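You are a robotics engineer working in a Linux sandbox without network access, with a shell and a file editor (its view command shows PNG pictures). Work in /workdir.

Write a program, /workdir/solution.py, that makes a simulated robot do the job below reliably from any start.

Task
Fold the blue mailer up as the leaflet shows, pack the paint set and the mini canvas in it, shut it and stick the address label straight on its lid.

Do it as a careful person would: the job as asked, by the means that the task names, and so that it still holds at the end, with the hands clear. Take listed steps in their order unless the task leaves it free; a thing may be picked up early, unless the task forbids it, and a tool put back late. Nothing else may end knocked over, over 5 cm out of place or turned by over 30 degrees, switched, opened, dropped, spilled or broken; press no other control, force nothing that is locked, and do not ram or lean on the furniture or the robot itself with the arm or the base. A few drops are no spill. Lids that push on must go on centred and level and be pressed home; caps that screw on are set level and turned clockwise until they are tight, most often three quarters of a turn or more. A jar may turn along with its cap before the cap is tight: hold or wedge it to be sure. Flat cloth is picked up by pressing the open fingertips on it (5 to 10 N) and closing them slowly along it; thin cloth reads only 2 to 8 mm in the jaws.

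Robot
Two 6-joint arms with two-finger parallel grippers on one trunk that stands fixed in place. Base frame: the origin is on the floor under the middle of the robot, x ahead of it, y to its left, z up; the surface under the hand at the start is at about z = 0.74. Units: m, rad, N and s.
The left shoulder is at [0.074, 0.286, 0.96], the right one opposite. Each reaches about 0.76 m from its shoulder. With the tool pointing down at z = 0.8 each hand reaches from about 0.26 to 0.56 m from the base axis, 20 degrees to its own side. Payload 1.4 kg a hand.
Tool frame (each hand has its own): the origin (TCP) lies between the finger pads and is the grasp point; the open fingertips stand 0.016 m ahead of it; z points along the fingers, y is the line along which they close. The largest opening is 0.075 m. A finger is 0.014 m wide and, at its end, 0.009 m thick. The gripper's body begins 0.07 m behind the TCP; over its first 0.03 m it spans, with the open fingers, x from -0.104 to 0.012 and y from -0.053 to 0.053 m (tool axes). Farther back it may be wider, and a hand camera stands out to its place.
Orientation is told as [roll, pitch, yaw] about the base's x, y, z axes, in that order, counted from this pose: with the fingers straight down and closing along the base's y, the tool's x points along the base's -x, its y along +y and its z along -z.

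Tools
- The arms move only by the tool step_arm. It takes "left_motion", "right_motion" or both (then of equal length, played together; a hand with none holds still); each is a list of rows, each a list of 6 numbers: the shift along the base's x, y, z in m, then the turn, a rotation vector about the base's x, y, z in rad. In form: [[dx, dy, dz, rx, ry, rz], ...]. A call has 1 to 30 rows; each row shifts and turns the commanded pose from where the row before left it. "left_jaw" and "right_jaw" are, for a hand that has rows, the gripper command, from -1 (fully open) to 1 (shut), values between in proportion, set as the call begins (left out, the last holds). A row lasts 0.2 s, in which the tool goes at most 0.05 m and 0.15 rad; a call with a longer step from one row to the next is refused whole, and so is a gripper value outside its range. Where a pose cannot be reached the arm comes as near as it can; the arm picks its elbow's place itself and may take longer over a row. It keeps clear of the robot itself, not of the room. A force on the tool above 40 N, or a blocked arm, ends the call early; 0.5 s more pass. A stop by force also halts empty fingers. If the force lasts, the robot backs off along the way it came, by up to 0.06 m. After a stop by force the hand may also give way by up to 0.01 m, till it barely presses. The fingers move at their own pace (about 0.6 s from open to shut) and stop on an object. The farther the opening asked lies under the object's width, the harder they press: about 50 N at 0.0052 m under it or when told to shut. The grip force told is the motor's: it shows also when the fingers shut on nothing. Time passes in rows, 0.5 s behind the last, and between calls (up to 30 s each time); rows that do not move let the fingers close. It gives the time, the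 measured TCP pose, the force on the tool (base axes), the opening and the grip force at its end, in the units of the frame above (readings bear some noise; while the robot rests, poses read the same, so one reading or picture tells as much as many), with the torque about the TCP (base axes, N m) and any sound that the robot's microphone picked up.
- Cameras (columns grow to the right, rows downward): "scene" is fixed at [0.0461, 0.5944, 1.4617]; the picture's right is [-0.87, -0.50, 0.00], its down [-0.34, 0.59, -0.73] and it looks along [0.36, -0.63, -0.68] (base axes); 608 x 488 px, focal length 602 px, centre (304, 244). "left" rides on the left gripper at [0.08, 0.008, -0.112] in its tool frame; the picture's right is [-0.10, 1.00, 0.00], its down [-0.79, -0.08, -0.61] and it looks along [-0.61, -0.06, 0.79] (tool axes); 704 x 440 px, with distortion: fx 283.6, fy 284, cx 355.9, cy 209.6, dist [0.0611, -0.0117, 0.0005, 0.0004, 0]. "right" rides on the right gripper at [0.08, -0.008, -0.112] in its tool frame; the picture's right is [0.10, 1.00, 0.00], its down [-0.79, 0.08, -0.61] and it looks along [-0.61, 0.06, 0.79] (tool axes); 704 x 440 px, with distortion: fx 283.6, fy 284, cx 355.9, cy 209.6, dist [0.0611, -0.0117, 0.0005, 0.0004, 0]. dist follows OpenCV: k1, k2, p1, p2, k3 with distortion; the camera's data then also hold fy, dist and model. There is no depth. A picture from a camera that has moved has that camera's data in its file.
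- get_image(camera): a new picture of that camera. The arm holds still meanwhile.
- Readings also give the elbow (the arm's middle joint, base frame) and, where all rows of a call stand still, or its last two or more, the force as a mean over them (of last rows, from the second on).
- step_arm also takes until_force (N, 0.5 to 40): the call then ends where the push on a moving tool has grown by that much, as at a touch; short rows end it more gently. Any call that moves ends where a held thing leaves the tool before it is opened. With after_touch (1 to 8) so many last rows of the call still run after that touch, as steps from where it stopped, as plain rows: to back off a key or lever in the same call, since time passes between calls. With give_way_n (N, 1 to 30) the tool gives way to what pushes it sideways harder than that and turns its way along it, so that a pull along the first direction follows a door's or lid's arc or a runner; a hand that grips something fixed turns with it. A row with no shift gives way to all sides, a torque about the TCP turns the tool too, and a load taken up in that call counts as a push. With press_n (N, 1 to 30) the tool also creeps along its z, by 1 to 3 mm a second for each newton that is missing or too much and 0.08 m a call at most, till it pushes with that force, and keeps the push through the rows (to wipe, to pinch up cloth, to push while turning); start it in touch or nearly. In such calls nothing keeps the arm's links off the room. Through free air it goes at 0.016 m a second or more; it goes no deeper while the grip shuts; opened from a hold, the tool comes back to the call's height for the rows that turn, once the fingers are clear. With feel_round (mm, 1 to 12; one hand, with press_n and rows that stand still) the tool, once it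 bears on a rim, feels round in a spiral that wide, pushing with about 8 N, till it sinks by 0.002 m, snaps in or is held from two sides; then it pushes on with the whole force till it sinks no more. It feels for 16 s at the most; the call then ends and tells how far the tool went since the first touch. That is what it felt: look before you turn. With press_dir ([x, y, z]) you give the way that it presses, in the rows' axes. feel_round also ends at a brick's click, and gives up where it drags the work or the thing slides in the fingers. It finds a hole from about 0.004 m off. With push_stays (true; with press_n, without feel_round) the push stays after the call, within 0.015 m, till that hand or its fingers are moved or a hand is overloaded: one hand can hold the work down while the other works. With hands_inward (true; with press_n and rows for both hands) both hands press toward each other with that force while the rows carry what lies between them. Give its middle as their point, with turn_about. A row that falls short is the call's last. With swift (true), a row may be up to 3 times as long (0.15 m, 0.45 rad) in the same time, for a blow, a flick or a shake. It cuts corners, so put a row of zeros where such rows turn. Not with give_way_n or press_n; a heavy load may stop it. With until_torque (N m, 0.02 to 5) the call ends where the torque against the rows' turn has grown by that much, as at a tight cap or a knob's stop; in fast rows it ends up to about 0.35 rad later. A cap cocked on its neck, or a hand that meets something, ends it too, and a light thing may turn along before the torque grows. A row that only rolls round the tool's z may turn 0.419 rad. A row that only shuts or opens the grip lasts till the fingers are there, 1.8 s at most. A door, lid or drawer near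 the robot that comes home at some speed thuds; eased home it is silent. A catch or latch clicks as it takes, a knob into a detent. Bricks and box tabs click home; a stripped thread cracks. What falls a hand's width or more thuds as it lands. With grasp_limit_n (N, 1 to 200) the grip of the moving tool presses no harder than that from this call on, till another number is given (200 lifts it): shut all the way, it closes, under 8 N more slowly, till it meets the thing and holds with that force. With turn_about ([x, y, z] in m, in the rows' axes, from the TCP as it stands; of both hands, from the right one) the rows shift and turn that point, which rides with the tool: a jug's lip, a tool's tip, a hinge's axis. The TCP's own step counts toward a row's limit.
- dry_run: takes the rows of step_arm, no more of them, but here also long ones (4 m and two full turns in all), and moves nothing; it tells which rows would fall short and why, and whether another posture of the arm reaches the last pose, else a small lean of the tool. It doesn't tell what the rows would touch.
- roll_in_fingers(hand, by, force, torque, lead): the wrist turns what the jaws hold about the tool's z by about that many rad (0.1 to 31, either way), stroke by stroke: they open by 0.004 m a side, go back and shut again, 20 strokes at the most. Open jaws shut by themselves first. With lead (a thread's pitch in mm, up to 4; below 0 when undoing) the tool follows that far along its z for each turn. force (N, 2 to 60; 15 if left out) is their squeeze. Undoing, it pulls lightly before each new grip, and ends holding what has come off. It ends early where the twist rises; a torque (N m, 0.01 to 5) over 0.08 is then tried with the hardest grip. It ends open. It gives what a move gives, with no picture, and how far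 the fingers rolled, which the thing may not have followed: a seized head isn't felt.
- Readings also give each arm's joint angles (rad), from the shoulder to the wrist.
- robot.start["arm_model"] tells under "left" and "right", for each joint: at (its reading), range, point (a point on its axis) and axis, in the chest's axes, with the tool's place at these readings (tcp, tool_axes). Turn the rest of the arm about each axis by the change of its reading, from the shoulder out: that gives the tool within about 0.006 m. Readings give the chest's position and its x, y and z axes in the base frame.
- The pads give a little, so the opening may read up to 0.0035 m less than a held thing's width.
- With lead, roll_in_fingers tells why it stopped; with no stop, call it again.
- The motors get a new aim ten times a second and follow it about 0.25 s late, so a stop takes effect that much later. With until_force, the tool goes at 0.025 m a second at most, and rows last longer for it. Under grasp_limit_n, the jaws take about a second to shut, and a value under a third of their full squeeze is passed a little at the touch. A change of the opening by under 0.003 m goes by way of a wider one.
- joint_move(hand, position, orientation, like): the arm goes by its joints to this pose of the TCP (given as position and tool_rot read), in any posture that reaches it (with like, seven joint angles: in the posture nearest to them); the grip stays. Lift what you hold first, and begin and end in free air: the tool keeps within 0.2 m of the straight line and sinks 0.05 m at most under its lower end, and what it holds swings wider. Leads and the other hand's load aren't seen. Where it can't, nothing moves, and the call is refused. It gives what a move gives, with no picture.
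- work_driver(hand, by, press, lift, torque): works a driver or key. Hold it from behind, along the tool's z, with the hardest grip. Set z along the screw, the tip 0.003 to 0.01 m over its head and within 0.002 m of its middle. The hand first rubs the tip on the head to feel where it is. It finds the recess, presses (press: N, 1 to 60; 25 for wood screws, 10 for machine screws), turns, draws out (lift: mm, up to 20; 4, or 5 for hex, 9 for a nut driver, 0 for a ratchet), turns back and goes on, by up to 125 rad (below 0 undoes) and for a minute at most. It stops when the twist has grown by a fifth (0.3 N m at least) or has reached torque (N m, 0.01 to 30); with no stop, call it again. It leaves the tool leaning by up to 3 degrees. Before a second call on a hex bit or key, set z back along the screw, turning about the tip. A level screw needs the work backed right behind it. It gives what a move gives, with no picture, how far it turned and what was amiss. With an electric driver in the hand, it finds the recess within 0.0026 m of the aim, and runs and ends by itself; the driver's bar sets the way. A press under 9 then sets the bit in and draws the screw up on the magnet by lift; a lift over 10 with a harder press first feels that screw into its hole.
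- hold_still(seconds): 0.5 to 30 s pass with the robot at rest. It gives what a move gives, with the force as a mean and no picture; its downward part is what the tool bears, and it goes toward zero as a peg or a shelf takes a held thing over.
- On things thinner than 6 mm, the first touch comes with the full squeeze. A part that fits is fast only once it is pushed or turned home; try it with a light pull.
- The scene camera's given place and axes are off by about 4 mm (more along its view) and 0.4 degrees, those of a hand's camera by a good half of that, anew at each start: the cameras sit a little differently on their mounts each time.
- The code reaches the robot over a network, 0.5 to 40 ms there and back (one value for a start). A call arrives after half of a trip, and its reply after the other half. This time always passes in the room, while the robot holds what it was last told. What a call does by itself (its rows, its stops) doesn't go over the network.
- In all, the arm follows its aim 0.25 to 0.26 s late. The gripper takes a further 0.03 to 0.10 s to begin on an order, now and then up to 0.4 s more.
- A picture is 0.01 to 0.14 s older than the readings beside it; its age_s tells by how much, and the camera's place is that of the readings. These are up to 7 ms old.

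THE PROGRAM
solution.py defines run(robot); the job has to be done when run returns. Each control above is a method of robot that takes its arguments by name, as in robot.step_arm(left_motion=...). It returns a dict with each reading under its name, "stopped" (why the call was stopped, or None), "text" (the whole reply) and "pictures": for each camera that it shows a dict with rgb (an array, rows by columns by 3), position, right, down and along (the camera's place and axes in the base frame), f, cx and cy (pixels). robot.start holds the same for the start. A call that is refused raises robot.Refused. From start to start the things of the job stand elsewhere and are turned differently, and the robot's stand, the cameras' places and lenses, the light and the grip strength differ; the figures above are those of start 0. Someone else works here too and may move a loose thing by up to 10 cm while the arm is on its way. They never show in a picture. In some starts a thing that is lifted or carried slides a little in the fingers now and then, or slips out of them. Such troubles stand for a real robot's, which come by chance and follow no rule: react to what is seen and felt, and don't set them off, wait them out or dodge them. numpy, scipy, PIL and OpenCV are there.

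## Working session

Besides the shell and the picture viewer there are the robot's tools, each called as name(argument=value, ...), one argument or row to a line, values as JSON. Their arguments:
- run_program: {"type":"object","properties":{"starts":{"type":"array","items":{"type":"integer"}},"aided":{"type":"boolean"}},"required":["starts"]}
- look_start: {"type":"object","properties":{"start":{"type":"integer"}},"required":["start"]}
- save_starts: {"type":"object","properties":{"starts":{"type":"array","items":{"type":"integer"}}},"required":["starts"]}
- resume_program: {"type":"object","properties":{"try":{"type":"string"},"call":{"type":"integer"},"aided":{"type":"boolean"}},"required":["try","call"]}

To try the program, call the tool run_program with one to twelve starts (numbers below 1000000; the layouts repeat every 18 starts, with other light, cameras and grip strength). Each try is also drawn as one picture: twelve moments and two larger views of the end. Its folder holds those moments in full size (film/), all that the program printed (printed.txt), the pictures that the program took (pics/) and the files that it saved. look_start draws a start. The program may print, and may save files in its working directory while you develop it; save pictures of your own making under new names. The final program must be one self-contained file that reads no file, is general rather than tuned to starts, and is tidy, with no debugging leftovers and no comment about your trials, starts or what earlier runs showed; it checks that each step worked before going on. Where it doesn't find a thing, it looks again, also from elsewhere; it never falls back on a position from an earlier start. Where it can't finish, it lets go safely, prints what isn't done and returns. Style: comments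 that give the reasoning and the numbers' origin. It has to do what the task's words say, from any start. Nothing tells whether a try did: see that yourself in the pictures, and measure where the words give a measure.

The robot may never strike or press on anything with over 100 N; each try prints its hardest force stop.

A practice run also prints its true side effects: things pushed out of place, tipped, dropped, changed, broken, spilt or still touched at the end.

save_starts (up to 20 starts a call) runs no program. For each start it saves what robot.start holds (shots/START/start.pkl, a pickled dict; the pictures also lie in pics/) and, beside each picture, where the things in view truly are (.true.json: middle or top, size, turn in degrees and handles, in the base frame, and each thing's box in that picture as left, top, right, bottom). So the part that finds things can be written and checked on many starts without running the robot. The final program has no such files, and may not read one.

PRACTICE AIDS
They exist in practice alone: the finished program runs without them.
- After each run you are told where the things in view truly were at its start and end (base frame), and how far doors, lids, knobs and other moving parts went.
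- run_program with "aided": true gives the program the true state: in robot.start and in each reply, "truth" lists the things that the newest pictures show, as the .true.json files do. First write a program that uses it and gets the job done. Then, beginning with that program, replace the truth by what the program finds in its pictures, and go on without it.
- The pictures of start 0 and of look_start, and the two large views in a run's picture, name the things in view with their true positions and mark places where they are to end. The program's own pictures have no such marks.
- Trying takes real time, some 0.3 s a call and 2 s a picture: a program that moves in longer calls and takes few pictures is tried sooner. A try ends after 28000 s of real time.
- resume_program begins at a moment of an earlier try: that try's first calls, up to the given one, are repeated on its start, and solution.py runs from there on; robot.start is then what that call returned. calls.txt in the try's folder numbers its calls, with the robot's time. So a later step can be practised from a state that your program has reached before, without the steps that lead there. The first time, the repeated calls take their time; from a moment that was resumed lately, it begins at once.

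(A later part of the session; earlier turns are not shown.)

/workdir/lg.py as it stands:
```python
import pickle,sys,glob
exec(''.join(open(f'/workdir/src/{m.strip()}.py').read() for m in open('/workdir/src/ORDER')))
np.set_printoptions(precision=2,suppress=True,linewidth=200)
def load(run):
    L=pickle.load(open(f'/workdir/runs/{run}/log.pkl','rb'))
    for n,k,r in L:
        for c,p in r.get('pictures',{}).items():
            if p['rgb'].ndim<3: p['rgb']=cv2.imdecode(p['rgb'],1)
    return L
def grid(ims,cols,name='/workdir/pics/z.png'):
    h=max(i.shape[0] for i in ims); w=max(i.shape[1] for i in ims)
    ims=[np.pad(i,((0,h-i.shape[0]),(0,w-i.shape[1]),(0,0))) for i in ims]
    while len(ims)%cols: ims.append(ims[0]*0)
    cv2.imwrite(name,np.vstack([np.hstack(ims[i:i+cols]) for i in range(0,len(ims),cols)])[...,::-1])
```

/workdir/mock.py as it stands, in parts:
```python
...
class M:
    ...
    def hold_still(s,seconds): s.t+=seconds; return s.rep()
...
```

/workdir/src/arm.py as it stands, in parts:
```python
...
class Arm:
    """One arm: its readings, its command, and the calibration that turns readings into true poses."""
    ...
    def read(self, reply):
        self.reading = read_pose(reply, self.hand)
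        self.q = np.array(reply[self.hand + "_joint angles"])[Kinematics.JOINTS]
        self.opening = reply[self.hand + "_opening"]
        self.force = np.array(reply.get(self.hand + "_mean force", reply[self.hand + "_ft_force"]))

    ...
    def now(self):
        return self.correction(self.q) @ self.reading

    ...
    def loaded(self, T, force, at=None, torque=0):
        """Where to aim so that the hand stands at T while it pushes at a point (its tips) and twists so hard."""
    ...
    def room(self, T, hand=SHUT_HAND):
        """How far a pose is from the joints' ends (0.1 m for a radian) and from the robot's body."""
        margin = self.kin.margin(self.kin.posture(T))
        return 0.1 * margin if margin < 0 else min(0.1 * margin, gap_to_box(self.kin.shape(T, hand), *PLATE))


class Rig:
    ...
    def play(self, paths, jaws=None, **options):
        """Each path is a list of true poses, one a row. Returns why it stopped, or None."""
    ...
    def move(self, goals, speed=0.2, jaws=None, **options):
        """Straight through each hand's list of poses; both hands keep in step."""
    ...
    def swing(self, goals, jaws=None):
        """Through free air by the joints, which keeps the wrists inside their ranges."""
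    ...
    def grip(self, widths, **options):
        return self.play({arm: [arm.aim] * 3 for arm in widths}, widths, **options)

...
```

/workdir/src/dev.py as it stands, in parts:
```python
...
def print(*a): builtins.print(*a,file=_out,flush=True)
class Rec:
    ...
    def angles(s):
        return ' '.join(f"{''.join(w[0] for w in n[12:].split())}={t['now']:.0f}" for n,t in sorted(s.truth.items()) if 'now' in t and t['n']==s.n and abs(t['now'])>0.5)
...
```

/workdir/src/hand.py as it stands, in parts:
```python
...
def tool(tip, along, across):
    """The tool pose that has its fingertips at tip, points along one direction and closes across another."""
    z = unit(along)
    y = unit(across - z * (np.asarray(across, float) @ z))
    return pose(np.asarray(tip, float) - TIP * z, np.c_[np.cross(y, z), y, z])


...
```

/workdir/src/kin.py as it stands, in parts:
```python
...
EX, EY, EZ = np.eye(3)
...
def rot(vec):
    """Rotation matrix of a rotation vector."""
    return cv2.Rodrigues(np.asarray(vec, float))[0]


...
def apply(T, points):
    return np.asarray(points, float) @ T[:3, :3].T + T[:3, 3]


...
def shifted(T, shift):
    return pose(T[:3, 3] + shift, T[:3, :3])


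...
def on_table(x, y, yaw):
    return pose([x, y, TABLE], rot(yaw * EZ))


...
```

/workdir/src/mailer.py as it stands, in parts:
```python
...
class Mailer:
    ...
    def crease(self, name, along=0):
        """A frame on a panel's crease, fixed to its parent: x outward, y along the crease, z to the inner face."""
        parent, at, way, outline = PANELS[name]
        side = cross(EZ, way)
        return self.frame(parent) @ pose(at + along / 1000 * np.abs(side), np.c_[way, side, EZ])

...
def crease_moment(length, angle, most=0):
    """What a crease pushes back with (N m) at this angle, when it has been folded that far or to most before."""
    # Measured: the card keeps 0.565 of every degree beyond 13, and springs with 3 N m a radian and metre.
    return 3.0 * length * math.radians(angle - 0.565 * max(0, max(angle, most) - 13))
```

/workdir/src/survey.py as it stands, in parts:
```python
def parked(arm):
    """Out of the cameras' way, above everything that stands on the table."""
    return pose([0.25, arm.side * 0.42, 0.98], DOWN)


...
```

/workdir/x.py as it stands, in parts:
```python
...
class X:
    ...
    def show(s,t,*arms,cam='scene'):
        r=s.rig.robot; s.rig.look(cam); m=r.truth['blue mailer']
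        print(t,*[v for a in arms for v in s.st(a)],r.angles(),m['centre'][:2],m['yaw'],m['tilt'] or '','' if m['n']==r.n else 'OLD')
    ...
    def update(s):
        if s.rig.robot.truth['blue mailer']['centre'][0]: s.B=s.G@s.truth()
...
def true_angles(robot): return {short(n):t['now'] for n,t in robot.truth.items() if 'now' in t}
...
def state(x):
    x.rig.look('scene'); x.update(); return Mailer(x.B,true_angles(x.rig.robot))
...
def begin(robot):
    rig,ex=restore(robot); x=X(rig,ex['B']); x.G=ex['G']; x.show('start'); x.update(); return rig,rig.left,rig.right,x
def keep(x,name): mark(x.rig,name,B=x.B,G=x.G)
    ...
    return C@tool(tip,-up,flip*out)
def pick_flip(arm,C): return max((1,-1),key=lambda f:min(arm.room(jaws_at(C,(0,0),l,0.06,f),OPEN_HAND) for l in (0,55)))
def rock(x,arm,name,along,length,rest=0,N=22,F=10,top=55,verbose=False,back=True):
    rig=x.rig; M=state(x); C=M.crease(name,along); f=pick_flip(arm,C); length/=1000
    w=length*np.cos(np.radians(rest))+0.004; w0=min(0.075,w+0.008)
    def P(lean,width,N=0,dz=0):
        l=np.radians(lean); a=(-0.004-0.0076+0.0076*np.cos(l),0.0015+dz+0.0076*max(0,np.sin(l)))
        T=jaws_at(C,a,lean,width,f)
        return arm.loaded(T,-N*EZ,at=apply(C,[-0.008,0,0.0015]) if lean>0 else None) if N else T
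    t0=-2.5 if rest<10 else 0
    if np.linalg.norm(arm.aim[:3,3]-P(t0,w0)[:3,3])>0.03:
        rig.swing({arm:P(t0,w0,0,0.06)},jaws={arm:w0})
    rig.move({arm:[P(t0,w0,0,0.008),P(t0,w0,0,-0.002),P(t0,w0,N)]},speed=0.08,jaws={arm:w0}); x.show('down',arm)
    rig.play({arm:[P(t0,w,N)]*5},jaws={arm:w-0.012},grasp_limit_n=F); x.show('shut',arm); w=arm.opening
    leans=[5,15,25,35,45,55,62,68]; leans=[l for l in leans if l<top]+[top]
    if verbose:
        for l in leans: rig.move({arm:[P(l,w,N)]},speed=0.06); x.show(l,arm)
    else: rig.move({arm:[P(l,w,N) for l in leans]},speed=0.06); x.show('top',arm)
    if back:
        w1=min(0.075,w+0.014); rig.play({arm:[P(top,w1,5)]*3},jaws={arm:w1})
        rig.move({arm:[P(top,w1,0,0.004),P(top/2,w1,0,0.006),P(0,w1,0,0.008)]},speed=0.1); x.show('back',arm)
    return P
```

resume_program(
  try="036_start10",
  call=69,
  aided=true,
)

```text
start 10: the program ran to its end; ended at 104 s after 21 calls; force stops 0; side effects: post mailer front is still touched; picture: runs/041_start10/film.png
truly, at the start (base frame, m): blue mailer middle [0.41, -0.138, 0.742], turned -11.0 degrees; paint set middle [0.496, -0.4, 0.749], turned 36.0 degrees; blue mailer inside top [0.411, -0.134, 0.743], turned -11.0 degrees; mini canvas middle [0.255, -0.41, 0.748], turned 147.0 degrees; address label middle [0.353, 0.245, 0.815], turned -90.0 degrees; blue mailer left back ear middle [0.32, -0.042, 0.742], turned to -0.0 degrees (shut 90.0, open 0.0); blue mailer left front ear middle [0.291, -0.193, 0.742], turned to -0.0 degrees (shut 90.0, open 0.0); blue mailer left lid wing middle [0.343, 0.033, 0.742], turned to -0.0 degrees (shut 90.0, open 0.0); blue mailer left wall top middle [0.262, -0.109, 0.742], turned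 to -0.0 degrees (shut 90.0, open 0.0); blue mailer left inner wall middle [0.23, -0.103, 0.742], turned to -0.0 degrees (shut 90.0, open 0.0); blue mailer left outer wall middle [0.294, -0.116, 0.742], turned to -0.0 degrees (shut 90.0, open 0.0); blue mailer front wall middle [0.395, -0.215, 0.742], turned to -0.0 degrees (shut 90.0, open 0.0); blue mailer back wall middle [0.425, -0.061, 0.742], turned to -0.0 degrees (shut 90.0, open 0.0); blue mailer lid middle [0.44, 0.014, 0.742], turned to -0.0 degrees (shut 90.0, open 0.0); blue mailer tuck flap middle [0.454, 0.086, 0.742], turned to 0.0 degrees (shut 90.0, open 0.0); blue mailer right front ear middle [0.499, -0.234, 0.742], turned to -0.0 degrees (shut 90.0, open 0.0)
truly, at the end (base frame, m): blue mailer middle [0.341, -0.13, 0.742], turned 0.0 degrees; paint set middle [0.496, -0.4, 0.749], turned 36.0 degrees; blue mailer inside top [0.341, -0.126, 0.743], turned 0.0 degrees; mini canvas middle [0.255, -0.41, 0.748], turned 147.0 degrees; blue mailer front wall middle [0.341, -0.206, 0.752], turned to 21.3 degrees (shut 90.0, open 0.0); blue mailer right front ear middle [0.447, -0.204, 0.752], turned to 0.3 degrees (shut 90.0, open 0.0); blue mailer right outer wall middle [0.459, -0.129, 0.742], turned to 0.4 degrees (shut 90.0, open 0.0); blue mailer left front ear middle [0.235, -0.206, 0.752], turned to 0.1 degrees (shut 90.0, open 0.0); blue mailer right wall top middle [0.491, -0.129, 0.742], turned to 0.0 degrees (shut 90.0, open 0.0); blue mailer back wall middle [0.34, -0.052, 0.742], turned to -0.3 degrees (shut 90.0, open 0.0); blue mailer left outer wall middle [0.223, -0.131, 0.742], turned to 0.2 degrees (shut 90.0, open 0.0); blue mailer right back ear middle [0.446, -0.052, 0.742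], turned to 0.0 degrees (shut 90.0, open 0.0); blue mailer right inner wall middle [0.523, -0.129, 0.742], turned to -0.0 degrees (shut 90.0, open 0.0); blue mailer left wall top middle [0.19, -0.131, 0.742], turned to -0.1 degrees (shut 90.0, open 0.0); blue mailer left back ear middle [0.234, -0.054, 0.742], turned to 0.0 degrees (shut 90.0, open 0.0); blue mailer left inner wall middle [0.158, -0.132, 0.742], turned to -0.1 degrees (shut 90.0, open 0.0)
truly, parts that move: blue mailer left back ear turns from 90 (shut) to 0 (open) degrees: -0 at the start, -0 to -0 on the way, 0 at the end; blue mailer left front ear turns from 90 (shut) to 0 (open) degrees: -0 at the start, -0 to 0.1 on the way, 0.1 at the end; blue mailer left lid wing turns from 90 (shut) to 0 (open) degrees: -0 at the start, -0 to -0 on the way, 0 at the end; blue mailer left wall top turns from 90 (shut) to 0 (open) degrees: -0 at the start, -0.1 to -0 on the way, -0.1 at the end; blue mailer left inner wall turns from 90 (shut) to 0 (open) degrees: -0 at the start, -0.1 to -0 on the way, -0.1 at the end; blue mailer left outer wall turns from 90 (shut) to 0 (open) degrees: -0 at the start, -0 to 0.2 on the way, 0.2 at the end; blue mailer front wall turns from 90 (shut) to 0 (open) degrees: -0 at the start, -0 to 51.9 on the way, 21.3 at the end; blue mailer back wall turns from 90 (shut) to 0 (open) degrees: -0 at the start, -0.3 to -0 on the way, -0.3 at the end
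EXC
```

```bash
cd /workdir; ./o
```

```text
## runs/041_start10
start  [0.345, -0.136] -1.0  
down [ 27.8 -84.4  -1.7] [ 3.  4. 30.] 71.2  [0.345, -0.136] -1.0  
shut [ 26.5 -81.8  -2.2] [ 3. -1. 29.] 59.7 fw=1 row=1 [0.345, -0.14] -1.0  
5 [ 27.5 -81.4   2.5] [ 1. -3. 28.] 58.1 fw=8 row=1 [0.345, -0.14] -1.0  
15 [ 27.8 -78.9   8.2] [ 3. -3. 29.] 58.1 fw=19 row=1 [0.345, -0.139] -1.0  
25 [ 29.8 -74.4  14.5] [ 3. -2. 25.] 57.1 fw=30 row=1 [0.345, -0.139] -1.0  
35 [ 29.6 -69.7  19.1] [ 3. -3. 24.] 56.0 fw=41 row=1 [0.345, -0.139] -1.0  
45 [ 29.7 -65.   23.2] [ 6.  1. 21.] 54.4 fw=52 row=1 [0.345, -0.139] -1.0  
55 [ 24.1 -66.7  32.6] [4. 2. 1.] 51.0 fw=26 row=1 [0.342, -0.136] -2.0  
Traceback (most recent call last):
  File "solution.py", line 836, in run
    try: main(rec)
         ~~~~^^^^^
  File "solution.py", line 953, in main
    rock(x,R,'front',30,59.2,verbose=True)
    ~~~~^^^^^^^^^^^^^^^^^^^^^^^^^^^^^^^^^^
  File "solution.py", line 948, in rock
    rig.move({arm:[P(top,w1,0,0.004),P(top/2,w1,0,0.006),P(0,w1,0,0.008)]},speed=0.1); x.show('back',arm)
    ~~~~~~~~^^^^^^^^^^^^^^^^^^^^^^^^^^^^^^^^^^^^^^^^^^^^^^^^^^^^^^^^^^^^^^^^^^^^^^^^^
  File "solution.py", line 425, in move
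    return self.play(paths, jaws, **options)
           ~~~~~~~~~^^^^^^^^^^^^^^^^^^^^^^^^
  File "solution.py", line 394, in play
    raise Trouble(f"the {arm.hand} hand can't reach {np.round(target[:3, 3], 3)} {found}")
<run_path>.Trouble: the right hand can't reach [ 0.38 -0.18  0.79] [0.59 1.2  1.07 1.6  2.32 0.87]
```

```bash
cd /workdir; cat > t4.py <<'E'
exec(open('lg.py').read())
start=pickle.load(open('shots/10/start.pkl','rb'))
R=Arm(start,'right')
print(R.kin.range)
def jaws_at(C,inner,lean,width,flip,tilt=0):
    Rr=rot(-np.radians(lean)*EY)@rot(np.radians(tilt)*EX); out=Rr@EX; up=Rr@EZ
    tip=np.array([inner[0],0,inner[1]])+out*width/2
    return C@tool(tip,-up,flip*out)
def ranges(ok,ys):
    s='';i=0
    while i<len(ok):
        if ok[i]:
            j=i
            while j+1<len(ok) and ok[j+1]: j+=1
            s+=f'{ys[i]}..{ys[j]} '; i=j+1
        else: i+=1
    return s or '-'
ys=list(range(-180,180,10))
for top,w,tilts in ((45,0.06,(0,)),(57,0.003,(0,)),(57,0.003,(0,15,-15))):
  print('top',top,w,tilts,'(direction of outward)')
  for y in (0.0,-0.1,-0.2,-0.3):
    row=[]
    for x in (0.25,0.3,0.35,0.4,0.45,0.5):
        ok=[any(all(R.room(jaws_at(on_table(x,y,np.radians(a)),(0,0.005),l,w,f,t))>0.005 for l in (0,top/2,top)) for f in (1,-1) for t in tilts) for a in ys]
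        row.append(ranges(ok,ys))
    print(y,' | '.join(row))
E
python3 t4.py
```

```text
[[-2.58  3.02]
 [-1.54  2.06]
 [ 0.03  3.05]
 [-1.54  1.54]
 [ 0.03  3.11]
 [-2.06  2.06]]
top 45 0.06 (0,) (direction of outward)
0.0 150..160  | -30..160  | -50..140  | -50..130  | 10..60  | -
-0.1 -160..-150 150..160  | -180..-170 -100..-70 -30..170  | -80..150  | -70..140  | -70..120  | -10..60 100..100 
-0.2 -160..-150 150..160  | -180..-70 -30..10 30..30 70..170  | -180..-180 -140..-140 -120..170  | -100..130  | -90..120  | -80..100 
-0.3 -160..-150 150..160  | -180..-70 -30..-20 20..30 70..170  | -180..170  | -120..120  | -110..110  | -90..90 
top 57 0.003 (0,) (direction of outward)
0.0 130..160  | 80..140  | -40..0 40..130  | -40..120  | -30..100  | 10..60 
-0.1 130..160  | 80..150  | -60..-10 50..130  | -60..120  | -60..110  | -50..100 
-0.2 -180..-160 -130..-130 130..170  | -100..-80 80..150  | -90..-20 40..130  | -80..-10 30..110  | -70..100  | -70..90 
-0.3 -180..-130 130..170  | -150..-150 -130..-80 80..130 150..150  | -110..-30 30..110  | -100..-20 20..100  | -90..90  | -80..80 
top 57 0.003 (0, 15, -15) (direction of outward)
0.0 90..170  | 60..160  | -60..10 30..150  | -60..140  | -50..130  | -50..120 
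-0.1 -180..-170 90..170  | 60..160  | -80..0 30..150  | -80..140  | -70..130  | -70..120 
-0.2 -180..-150 -130..-130 -100..-90 90..170  | -130..-120 -100..-60 60..170  | -110..-10 30..140  | -100..130  | -90..120  | -90..110 
-0.3 -180..-90 90..170  | -160..-60 60..160  | -140..-20 20..140  | -120..120  | -110..110  | -100..100 
```

```bash
cd /workdir; cat > e32.py <<'E'
def main(robot):
    rig,L,R,x=begin(robot)
    rig.swing({L:parked(L)})
    for k in range(3):
        rock(x,R,'front',30,59.2,rest=true_angles(robot)['front'],top=45,N=18)
    keep(x,'r')
    M=state(x); C=M.crease('front',30); f=pick_flip(R,C); w=0.0592*np.cos(np.radians(M.angles['front']))+0.004
    P=lambda w,N,l=0,a=-0.004: R.loaded(jaws_at(C,(a,0.0015),l,w,f),-N*EZ,at=apply(C,[-0.008,0,0.0015]))
    rig.move({R:[P(w+0.006,0),P(w+0.006,15)]},speed=0.08)
    for w in np.arange(w-0.004,-0.004,-0.008):
        rig.play({R:[P(max(w,0.003),15)]*2},jaws={R:max(w,0)},grasp_limit_n=20); x.show(round(w*1000),R); print('   ',rig.reply['right_gripper_force'])
    rig.grip({R:0.03}); rig.move({R:shifted(R.aim,0.08*EZ)}); rig.swing({R:parked(R)})
    for k in range(2):
        rock(x,L,'tuck',-20,52.3,rest=true_angles(robot)['tuck'],top=45,N=18)
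    rig.move({L:shifted(L.aim,0.08*EZ)}); x.show('end')
E
./b e32 036_start10 a
```

```text
resume 036_start10 69
```

resume_program(
  try="036_start10",
  call=69,
  aided=true,
)

```text
start 10: the program ran to its end; ended at 134 s after 55 calls; force stops 0; side effects: none; picture: runs/042_start10/film.png
truly, at the start (base frame, m): blue mailer middle [0.41, -0.138, 0.742], turned -11.0 degrees; paint set middle [0.496, -0.4, 0.749], turned 36.0 degrees; blue mailer inside top [0.411, -0.134, 0.743], turned -11.0 degrees; mini canvas middle [0.255, -0.41, 0.748], turned 147.0 degrees; address label middle [0.353, 0.245, 0.815], turned -90.0 degrees; blue mailer left back ear middle [0.32, -0.042, 0.742], turned to -0.0 degrees (shut 90.0, open 0.0); blue mailer left front ear middle [0.291, -0.193, 0.742], turned to -0.0 degrees (shut 90.0, open 0.0); blue mailer left lid wing middle [0.343, 0.033, 0.742], turned to -0.0 degrees (shut 90.0, open 0.0); blue mailer left wall top middle [0.262, -0.109, 0.742], turned to -0.0 degrees (shut 90.0, open 0.0); blue mailer left inner wall middle [0.23, -0.103, 0.742], turned to -0.0 degrees (shut 90.0, open 0.0); blue mailer left outer wall middle [0.294, -0.116, 0.742], turned to -0.0 degrees (shut 90.0, open 0.0); blue mailer front wall middle [0.395, -0.215, 0.742], turned to -0.0 degrees (shut 90.0, open 0.0); blue mailer back wall middle [0.425, -0.061, 0.742], turned to -0.0 degrees (shut 90.0, open 0.0); blue mailer lid middle [0.44, 0.014, 0.742], turned to -0.0 degrees (shut 90.0, open 0.0); blue mailer tuck flap middle [0.454, 0.086, 0.742], turned to 0.0 degrees (shut 90.0, open 0.0); blue mailer right front ear middle [0.499, -0.234, 0.742], turned to -0.0 degrees (shut 90.0, open 0.0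)
truly, at the end (base frame, m): blue mailer middle [0.342, -0.14, 0.742], turned -1.0 degrees; paint set middle [0.496, -0.4, 0.749], turned 36.0 degrees; blue mailer inside top [0.342, -0.136, 0.743], turned -1.0 degrees; mini canvas middle [0.255, -0.41, 0.748], turned 147.0 degrees; easel cheek middle [0.331, -0.558, 0.827], turned -90.0 degrees; easel cheek middle [0.331, -0.6, 0.827], turned -90.0 degrees; easel parts holder middle [0.33, -0.6, 0.749], turned -90.0 degrees; label feeder middle [0.401, 0.245, 0.777], turned -90.0 degrees; blue mailer left front ear middle [0.234, -0.214, 0.749], turned to 0.4 degrees (shut 90.0, open 0.0); cross bar middle [0.33, -0.642, 0.764], turned 0.0 degrees; blue mailer front wall middle [0.34, -0.217, 0.749], turned to 14.3 degrees (shut 90.0, open 0.0); blue mailer right front ear middle [0.447, -0.218, 0.749], turned to 0.7 degrees (shut 90.0, open 0.0); blue mailer left outer wall middle [0.224, -0.138, 0.742], turned to 0.4 degrees (shut 90.0, open 0.0); blue mailer left wall top middle [0.191, -0.137, 0.742], turned to -0.1 degrees (shut 90.0, open 0.0); blue mailer left inner wall middle [0.159, -0.137, 0.742], turned to -0.1 degrees (shut 90.0, open 0.0); blue mailer tuck flap middle [0.346, 0.089, 0.742], turned to 0.1 degrees (shut 90.0, open 0.0)
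truly, parts that move: blue mailer left back ear turns from 90 (shut) to 0 (open) degrees: -0 at the start, -0 to 0.1 on the way, 0.1 at the end; blue mailer left front ear turns from 90 (shut) to 0 (open) degrees: -0 at the start, -0 to 0.4 on the way, 0.4 at the end; blue mailer left lid wing turns from 90 (shut) to 0 (open) degrees: -0 at the start, -0 to -0 on the way, 0 at the end; blue mailer left wall top turns from 90 (shut) to 0 (open) degrees: -0 at the start, -0.1 to -0 on the way, -0.1 at the end; blue mailer left inner wall turns from 90 (shut) to 0 (open) degrees: -0 at the start, -0.1 to -0 on the way, -0.1 at the end; blue mailer left outer wall turns from 90 (shut) to 0 (open) degrees: -0 at the start, -0 to 0.8 on the way, 0.4 at the end; blue mailer front wall turns from 90 (shut) to 0 (open) degrees: -0 at the start, -0 to 91.2 on the way, 14.3 at the end; blue mailer back wall turns from 90 (shut) to 0 (open) degrees: -0 at the start, -0.7 to 0.1 on the way, -0.2 at the end
EXC
```

```bash
cd /workdir; ./o
```

```text
## runs/042_start10
start  [0.345, -0.136] -1.0  
down [ 27.9 -84.   -0.5] [ 1.  3. 26.] 71.0  [0.345, -0.136] -1.0  
shut [ 26.9 -81.   -0.7] [ 3. -1. 26.] 60.1 row=1 [0.345, -0.14] -1.0  
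top [ 29.2 -64.7  24.4] [ 1. -3. 17.] 53.6 fw=52 row=1 [0.345, -0.139] -1.0  
back [ 30.  -81.8  11.2] [ 5.  2. -2.] 73.7 fw=22 row=1 [0.345, -0.139] -1.0  
down [ 28.6 -78.2   0.5] [ 3. -3. 24.] 66.5 fw=22 row=1 [0.345, -0.139] -1.0  
shut [ 28.5 -74.    0.8] [ 2. -4. 25.] 55.5 fw=23 row=1 [0.345, -0.139] -1.0  
top [ 29.3 -59.1  21.7] [ 3.  0. 19.] 48.0 fw=74 row=1 [0.345, -0.139] -1.0  
back [ 30.3 -80.5  11.2] [ 5.  2. -2.] 68.9 fw=34 [0.344, -0.14] -1.0  
down [ 28.7 -75.9   0.6] [ 3. -4. 24.] 61.1 fw=34 [0.344, -0.14] -1.0  
shut [ 29.8 -66.6   0.3] [ 2. -3. 24.] 41.5 fw=48 [0.344, -0.14] -1.0  
top [ 29.9 -54.5  17.5] [ 5.  1. 21.] 40.3 fw=91 [0.344, -0.14] -1.0  
back [ 30.5 -75.4  10.6] [ 2. -0.  0.] 55.7 fw=25 [0.342, -0.144] -1.0 18 
== mark r 102
54 [ 30.9 -73.3   1.6] [ 1.  1. 22.] 54.7 low=1 rfe=1 row=1 [0.342, -0.141] -1.0  
    6.7
46 [ 29.2 -70.6   1.4] [ 3.  1. 22.] 48.1 low=1 rfe=1 row=1 [0.342, -0.141] -1.0  
    5.9
38 [ 30.1 -66.5   1.8] [ 2. -1. 22.] 37.8 low=1 rfe=1 row=1 [0.342, -0.141] -1.0  
    4.2
30 [ 30.2 -63.2   1.8] [ 1. -1. 22.] 30.2 bw=-1 low=1 rfe=1 row=1 [0.342, -0.141] -1.0  
    1.9
22 [ 29.6 -59.5   1.5] [ 4. -0. 22.] 22.4 bw=-1 low=1 rfe=1 row=1 [0.342, -0.142] -1.0  
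    3.8
14 [ 30.1 -55.6   1.7] [ 1. -1. 24.] 14.8 bw=-1 fw=1 low=1 rfe=1 row=1 [0.342, -0.142] -1.0 1 
    2.7
6 [ 29.  -52.5   1.4] [ 2.  0. 22.] 6.6 bw=-1 fw=1 low=1 rfe=1 row=1 [0.342, -0.142] -1.0 1 
    5.1
-2 [ 29.7 -50.5   1.6] [ 1. -2. 22.] 0.0 bw=-1 fw=1 low=1 rfe=1 row=1 [0.342, -0.142] -1.0 1 
    6.2
Traceback (most recent call last):
  File "solution.py", line 836, in run
    try: main(rec)
         ~~~~^^^^^
  File "solution.py", line 963, in main
    rock(x,L,'tuck',-20,52.3,rest=true_angles(robot)['tuck'],top=45,N=18)
    ~~~~^^^^^^^^^^^^^^^^^^^^^^^^^^^^^^^^^^^^^^^^^^^^^^^^^^^^^^^^^^^^^^^^^
  File "solution.py", line 939, in rock
    rig.swing({arm:P(t0,w0,0,0.06)},jaws={arm:w0})
    ~~~~~~~~~^^^^^^^^^^^^^^^^^^^^^^^^^^^^^^^^^^^^^
  File "solution.py", line 433, in swing
    raise Trouble(f"the {arm.hand} hand can't reach {np.round(target[:3, 3], 3)}")
<run_path>.Trouble: the left hand can't reach [0.33 0.1  0.81]
```

```bash
cd /workdir; ls runs/042_start10/pics | grep png | tr '\n' ' '; python3 - <<'E'
exec(open('lg.py').read())
L=load('042_start10')
ims=[(r['n'],r['pictures']['scene']['rgb']) for n,k,r in L if n=='get_image']
print([n for n,_ in ims])
sel=[cv2.resize(i[120:360,200:520],None,fx=2,fy=2) for n,i in ims if n in (97,99,102,103)]
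grid(sel,2)
for n,k,r in L:
    if r.get('n') in (102,103):
        for t in r['truth']:
            if t['name'] in('blue mailer','blue mailer front wall','blue mailer back wall'): print(t)
E
```

```text
086_scene.png 087_scene.png 089_scene.png 092_scene.png 094_scene.png 096_scene.png 099_scene.png 100_scene.png 102_scene.png 104_scene.png 106_scene.png 109_scene.png 110_scene.png 112_scene.png 114_scene.png 116_scene.png 119_scene.png 120_scene.png 123_scene.png 125_scene.png 127_scene.png 129_scene.png 131_scene.png 133_scene.png 135_scene.png 137_scene.png 141_scene.png [70, 72, 75, 77, 79, 82, 83, 85, 87, 89, 92, 93, 95, 97, 99, 102, 103, 106, 108, 110, 112, 114, 116, 118, 120, 124]
{'name': 'blue mailer', 'centre': [0.342, -0.144, 0.757], 'size': [0.176, 0.098, 0.003], 'yaw': -1.0, 'tilt': 18, 'foot_top_z': [0.74, 0.773]}
{'name': 'blue mailer front wall', 'centre': [0.341, -0.219, 0.745], 'moves': 'turns', 'axis': [-1.0, 0.02, 0.0], 'pivot': [0.342, -0.19, 0.742], 'now': 24.8, 'shut_open': [90.0, 0.0]}
{'name': 'blue mailer back wall', 'centre': [0.344, -0.069, 0.781], 'moves': 'turns', 'axis': [1.0, -0.02, 0.0], 'pivot': [0.343, -0.097, 0.772], 'now': -0.1, 'shut_open': [90.0, 0.0]}
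{'name': 'blue mailer', 'centre': [0.342, -0.144, 0.757], 'size': [0.176, 0.098, 0.003], 'yaw': -1.0, 'tilt': 18, 'foot_top_z': [0.74, 0.773]}
{'name': 'blue mailer front wall', 'centre': [0.341, -0.219, 0.745], 'moves': 'turns', 'axis': [-1.0, 0.02, 0.0], 'pivot': [0.342, -0.19, 0.742], 'now': 24.8, 'shut_open': [90.0, 0.0]}
{'name': 'blue mailer back wall', 'centre': [0.344, -0.069, 0.781], 'moves': 'turns', 'axis': [1.0, -0.02, 0.0], 'pivot': [0.343, -0.097, 0.772], 'now': -0.1, 'shut_open': [90.0, 0.0]}
```

View /workdir/pics/z.png

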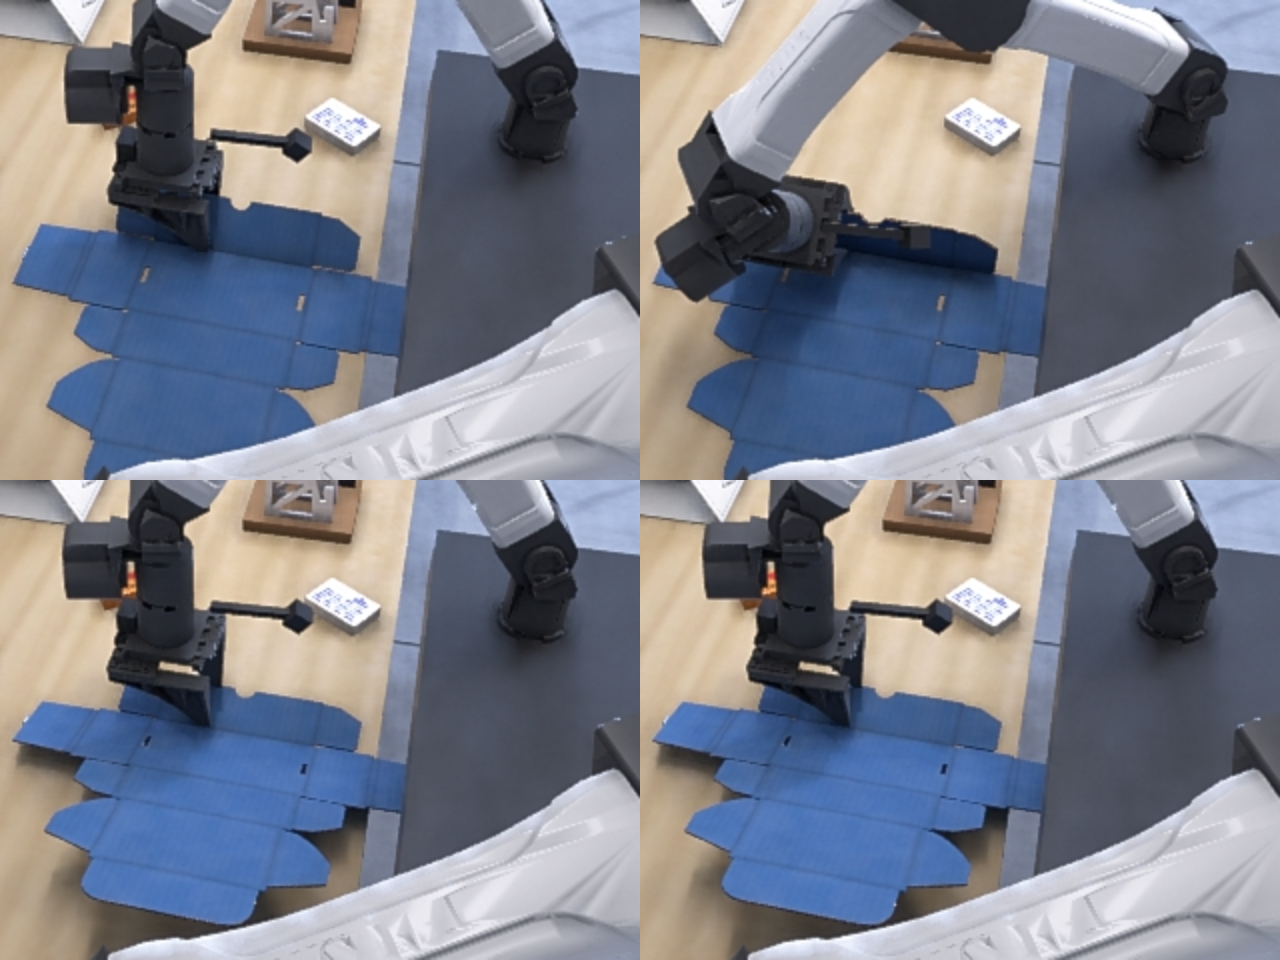

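```bash
cd /workdir; python3 - <<'E'
s=open('x.py').read()
s=s.replace("w1=min(0.075,w+0.014);","w1=0.075;").replace("for l in (0,55)))","for l in (0,45)))")
s=s.replace("rig.play({arm:[P(top,w1,5)]*3},jaws={arm:w1})","rig.play({arm:[P(top,(w+w1)/2,10),P(top,w1,5),P(top,w1,5)]},jaws={arm:w1})")
s+='''
def gather(x,arm,name,along,length,out=8,verbose=False):
    rig=x.rig; M=state(x); C=M.crease(name,along); f=pick_flip(arm,C); w=length/1000*np.cos(np.radians(M.angles[name]+out))+0.004
    P=lambda w,N,l=0,a=-0.004,dz=0: arm.loaded(jaws_at(C,(a,0.0015+dz+w*max(0,np.sin(np.radians(-l)))),l,w,f),-N*EZ,at=apply(C,[-0.008,0,0.0015]))
    P=lambda w,N,l=0,a=-0.004,dz=0: arm.loaded(jaws_at(C,(a,0.0015+dz),l,w,f),-N*EZ,at=apply(C,[-0.008,0,0.0015]))
    w=length/1000*np.cos(np.radians(M.angles[name]))+0.004
    rig.move({arm:[P(w+0.008,0,dz=0.004),P(w+0.008,15)]},speed=0.08,jaws={arm:w+0.008})
    for w in np.linspace(w-0.008,0.003,5):
        rig.play({arm:[P(w,15,a=-0.004+0.0025*(w<0.01))]*2},jaws={arm:w if w>0.004 else 0},grasp_limit_n=20)
        if verbose: x.show(round(w*1000),arm); print('   ',rig.reply[arm.hand+'_gripper_force'])
    return C,f
'''
open('x.py','w').write(s)
E
cat > e32.py <<'E'
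def main(robot):
    rig,L,R,x=begin(robot)
    rig.swing({L:parked(L)})
    for k in range(2):
        rock(x,R,'front',30,59.2,rest=true_angles(robot)['front'],top=45,N=16)
    C,f=gather(x,R,'front',30,59.2,verbose=True)
    def G(t,N=8,r=0.006):
        l=np.radians(t-90); T=jaws_at(C,(-0.0015*np.cos(l)-r*np.sin(l),-0.0015*np.sin(l)+r*np.cos(l)),t-90,0.003,f)
        return R.loaded(T,-N*EZ,torque=-C[:3,1]*(crease_moment(0.17,t)+0.04*max(0,t-135)))
    rig.grip({R:0},grasp_limit_n=200); x.show('grip',R)
    for t in (100,115,130,136,142):
        print(room(rig,{R:[G(t)]}))
        rig.move({R:[G(t)]},speed=0.06); x.show(t,R); print('   lean',np.degrees(np.arccos(-R.now()[2,2])),rig.reply['right_wrist_torque'])
    robot.hold_still(seconds=5); x.show('held',R)
    rig.move({R:[G(t) for t in (130,115,100,90)]},speed=0.1); rig.grip({R:0.03}); rig.move({R:shifted(R.aim,0.08*EZ)}); x.show('up',R); print(R.aim[:3,3]-R.now()[:3,3]); x.update(); keep(x,'b')
E
./b e32 036_start10 a
```

```text
resume 036_start10 69
```

resume_program(
  try="036_start10",
  call=69,
  aided=true,
)

```text
start 10: the program ran to its end; ended at 133 s after 53 calls; force stops 0; side effects: none; picture: runs/043_start10/film.png
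truly, at the start (base frame, m): blue mailer middle [0.41, -0.138, 0.742], turned -11.0 degrees; paint set middle [0.496, -0.4, 0.749], turned 36.0 degrees; blue mailer inside top [0.411, -0.134, 0.743], turned -11.0 degrees; mini canvas middle [0.255, -0.41, 0.748], turned 147.0 degrees; address label middle [0.353, 0.245, 0.815], turned -90.0 degrees; blue mailer left back ear middle [0.32, -0.042, 0.742], turned to -0.0 degrees (shut 90.0, open 0.0); blue mailer left front ear middle [0.291, -0.193, 0.742], turned to -0.0 degrees (shut 90.0, open 0.0); blue mailer left lid wing middle [0.343, 0.033, 0.742], turned to -0.0 degrees (shut 90.0, open 0.0); blue mailer left wall top middle [0.262, -0.109, 0.742], turned to -0.0 degrees (shut 90.0, open 0.0); blue mailer left inner wall middle [0.23, -0.103, 0.742], turned to -0.0 degrees (shut 90.0, open 0.0); blue mailer left outer wall middle [0.294, -0.116, 0.742], turned to -0.0 degrees (shut 90.0, open 0.0); blue mailer front wall middle [0.395, -0.215, 0.742], turned to -0.0 degrees (shut 90.0, open 0.0); blue mailer back wall middle [0.425, -0.061, 0.742], turned to -0.0 degrees (shut 90.0, open 0.0); blue mailer lid middle [0.44, 0.014, 0.742], turned to -0.0 degrees (shut 90.0, open 0.0); blue mailer tuck flap middle [0.454, 0.086, 0.742], turned to 0.0 degrees (shut 90.0, open 0.0); blue mailer right front ear middle [0.499, -0.234, 0.742], turned to -0.0 degrees (shut 90.0, open 0.0)
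truly, at the end (base frame, m): blue mailer middle [0.342, -0.137, 0.742], turned 0.0 degrees; paint set middle [0.496, -0.4, 0.749], turned 36.0 degrees; blue mailer inside top [0.342, -0.133, 0.743], turned 0.0 degrees; mini canvas middle [0.255, -0.41, 0.748], turned 147.0 degrees; blue mailer front wall middle [0.342, -0.191, 0.77], turned to 80.4 degrees (shut 90.0, open 0.0); blue mailer right front ear middle [0.448, -0.192, 0.769], turned to -1.1 degrees (shut 90.0, open 0.0); blue mailer right outer wall middle [0.46, -0.138, 0.742], turned to 0.4 degrees (shut 90.0, open 0.0); blue mailer left front ear middle [0.235, -0.191, 0.769], turned to -1.1 degrees (shut 90.0, open 0.0); blue mailer right wall top middle [0.493, -0.138, 0.742], turned to 0.0 degrees (shut 90.0, open 0.0); blue mailer back wall middle [0.342, -0.059, 0.742], turned to 0.0 degrees (shut 90.0, open 0.0); blue mailer right back ear middle [0.448, -0.061, 0.742], turned to 0.1 degrees (shut 90.0, open 0.0); blue mailer left outer wall middle [0.224, -0.137, 0.742], turned to 0.3 degrees (shut 90.0, open 0.0); blue mailer right inner wall middle [0.525, -0.138, 0.742], turned to -0.0 degrees (shut 90.0, open 0.0); blue mailer left back ear middle [0.236, -0.06, 0.742], turned to 0.1 degrees (shut 90.0, open 0.0); blue mailer left wall top middle [0.191, -0.137, 0.742], turned to -0.1 degrees (shut 90.0, open 0.0); blue mailer lid middle [0.342, 0.018, 0.742], turned to -0.0 degrees (shut 90.0, open 0.0)
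truly, parts that move: blue mailer left back ear turns from 90 (shut) to 0 (open) degrees: -0 at the start, -0 to 0.1 on the way, 0.1 at the end; blue mailer left front ear turns from 90 (shut) to 0 (open) degrees: -0 at the start, -5.6 to -0 on the way, -1.1 at the end; blue mailer left lid wing turns from 90 (shut) to 0 (open) degrees: -0 at the start, -0 to -0 on the way, 0 at the end; blue mailer left wall top turns from 90 (shut) to 0 (open) degrees: -0 at the start, -0.1 to -0 on the way, -0.1 at the end; blue mailer left inner wall turns from 90 (shut) to 0 (open) degrees: -0 at the start, -0 to -0 on the way, -0 at the end; blue mailer left outer wall turns from 90 (shut) to 0 (open) degrees: -0 at the start, -0 to 0.3 on the way, 0.3 at the end; blue mailer front wall turns from 90 (shut) to 0 (open) degrees: -0 at the start, -0 to 137.5 on the way, 80.4 at the end; blue mailer back wall turns from 90 (shut) to 0 (open) degrees: -0 at the start, -0 to 2.3 on the way, 0 at the end
```

```bash
cd /workdir; ./o
```

```text
## runs/043_start10
start  [0.345, -0.136] -1.0  
down [ 29.1 -83.5   0. ] [ 1.  3. 25.] 71.3  [0.345, -0.136] -1.0  
shut [ 28.5 -80.3   0. ] [ 2. -1. 24.] 59.9  [0.345, -0.139] -1.0  
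top [ 28.9 -65.1  23.7] [ 2. -3. 10.] 49.6 fw=21 [0.345, -0.137] -1.0  
back [ 29.9 -82.5  11. ] [0. 1. 0.] 74.6 fw=21 [0.344, -0.136] -1.0  
down [ 29.5 -78.8   1. ] [ 3. -4. 21.] 67.2 fw=21 [0.344, -0.136] -1.0  
shut [ 29.6 -73.9   1. ] [ 1. -5. 23.] 57.4 fw=22 [0.344, -0.136] -1.0  
top [ 29.4 -60.5  22.4] [ 4.  0. 14.] 46.4 fw=70 [0.344, -0.134] -1.0  
back [ 30.3 -82.9  11. ] [ 6.  2. -3.] 75.3 fw=33 [0.344, -0.134] -1.0  
46 [ 27.6 -71.2   1.1] [ 3. -1. 23.] 48.3 fw=40 [0.344, -0.135] -1.0  
    3.0
35 [ 29.  -64.9   1.4] [ 0. -3. 22.] 35.9 fw=57 [0.344, -0.135] -1.0  
    2.8
24 [ 28.9 -59.5   1.3] [ 1. -2. 22.] 24.7 fw=69 [0.344, -0.135] -1.0  
    2.8
14 [ 29.1 -54.2   1.6] [ 0. -2. 20.] 14.3 fw=79 [0.344, -0.135] -1.0  
    2.8
3 [ 28.9 -49.1   1.2] [-0. -2. 22.] 3.0 fw=90 [0.344, -0.135] -1.0  
    17.9
grip [ 29.  -49.1   1.3] [-1. -1. 21.] 3.0 fw=90 [0.344, -0.135] -1.0  
[82.]
100 [ 29.8 -48.9   3.7] [-5. -1.  6.] 2.9 fw=100 [0.344, -0.135] -1.0  
   lean 10.221270947013432 [0.4, -0.4, 0.06]
[63.]
115 [ 29.3 -47.    4.6] [-2. -3.  8.] 2.8 fw=114 [0.344, -0.135] -1.0  
   lean 24.607837145989617 [0.54, 0.17, -0.07]
[37.]
130 [ 29.2 -44.9   6. ] [-4. -4. 11.] 3.0 bw=1 fw=128 [0.344, -0.135] -1.0 1 
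   lean 40.040380988437256 [0.88, -0.49, 0.17]
[24.]
136 [ 29.2 -44.3   6.2] [ 1. -2. 13.] 3.0 bw=1 fw=132 [0.344, -0.135] -1.0 1 
   lean 45.74605877937419 [1.09, 0.21, -0.37]
[9.]
142 [ 29.2 -44.    7.7] [ 6.  5. 14.] 3.6 bw=2 fw=137 lfe=-4 rfe=-4 [0.344, -0.135] -1.0 2 
   lean 51.98262902857506 [1.34, 0.14, -0.6]
held [ 29.2 -44.    7.7] [ 6.  5. 14.] 3.6 bw=2 fw=138 lfe=-6 rfe=-4 [0.343, -0.135] -1.0 2 
up [ 29.9 -55.2  78.7] [ 1. -1. -3.] 29.9 fw=80 lfe=-1 rfe=-1 [0.342, -0.137] 0.0  
[ 0. -0.  0.]
== mark b 122
```

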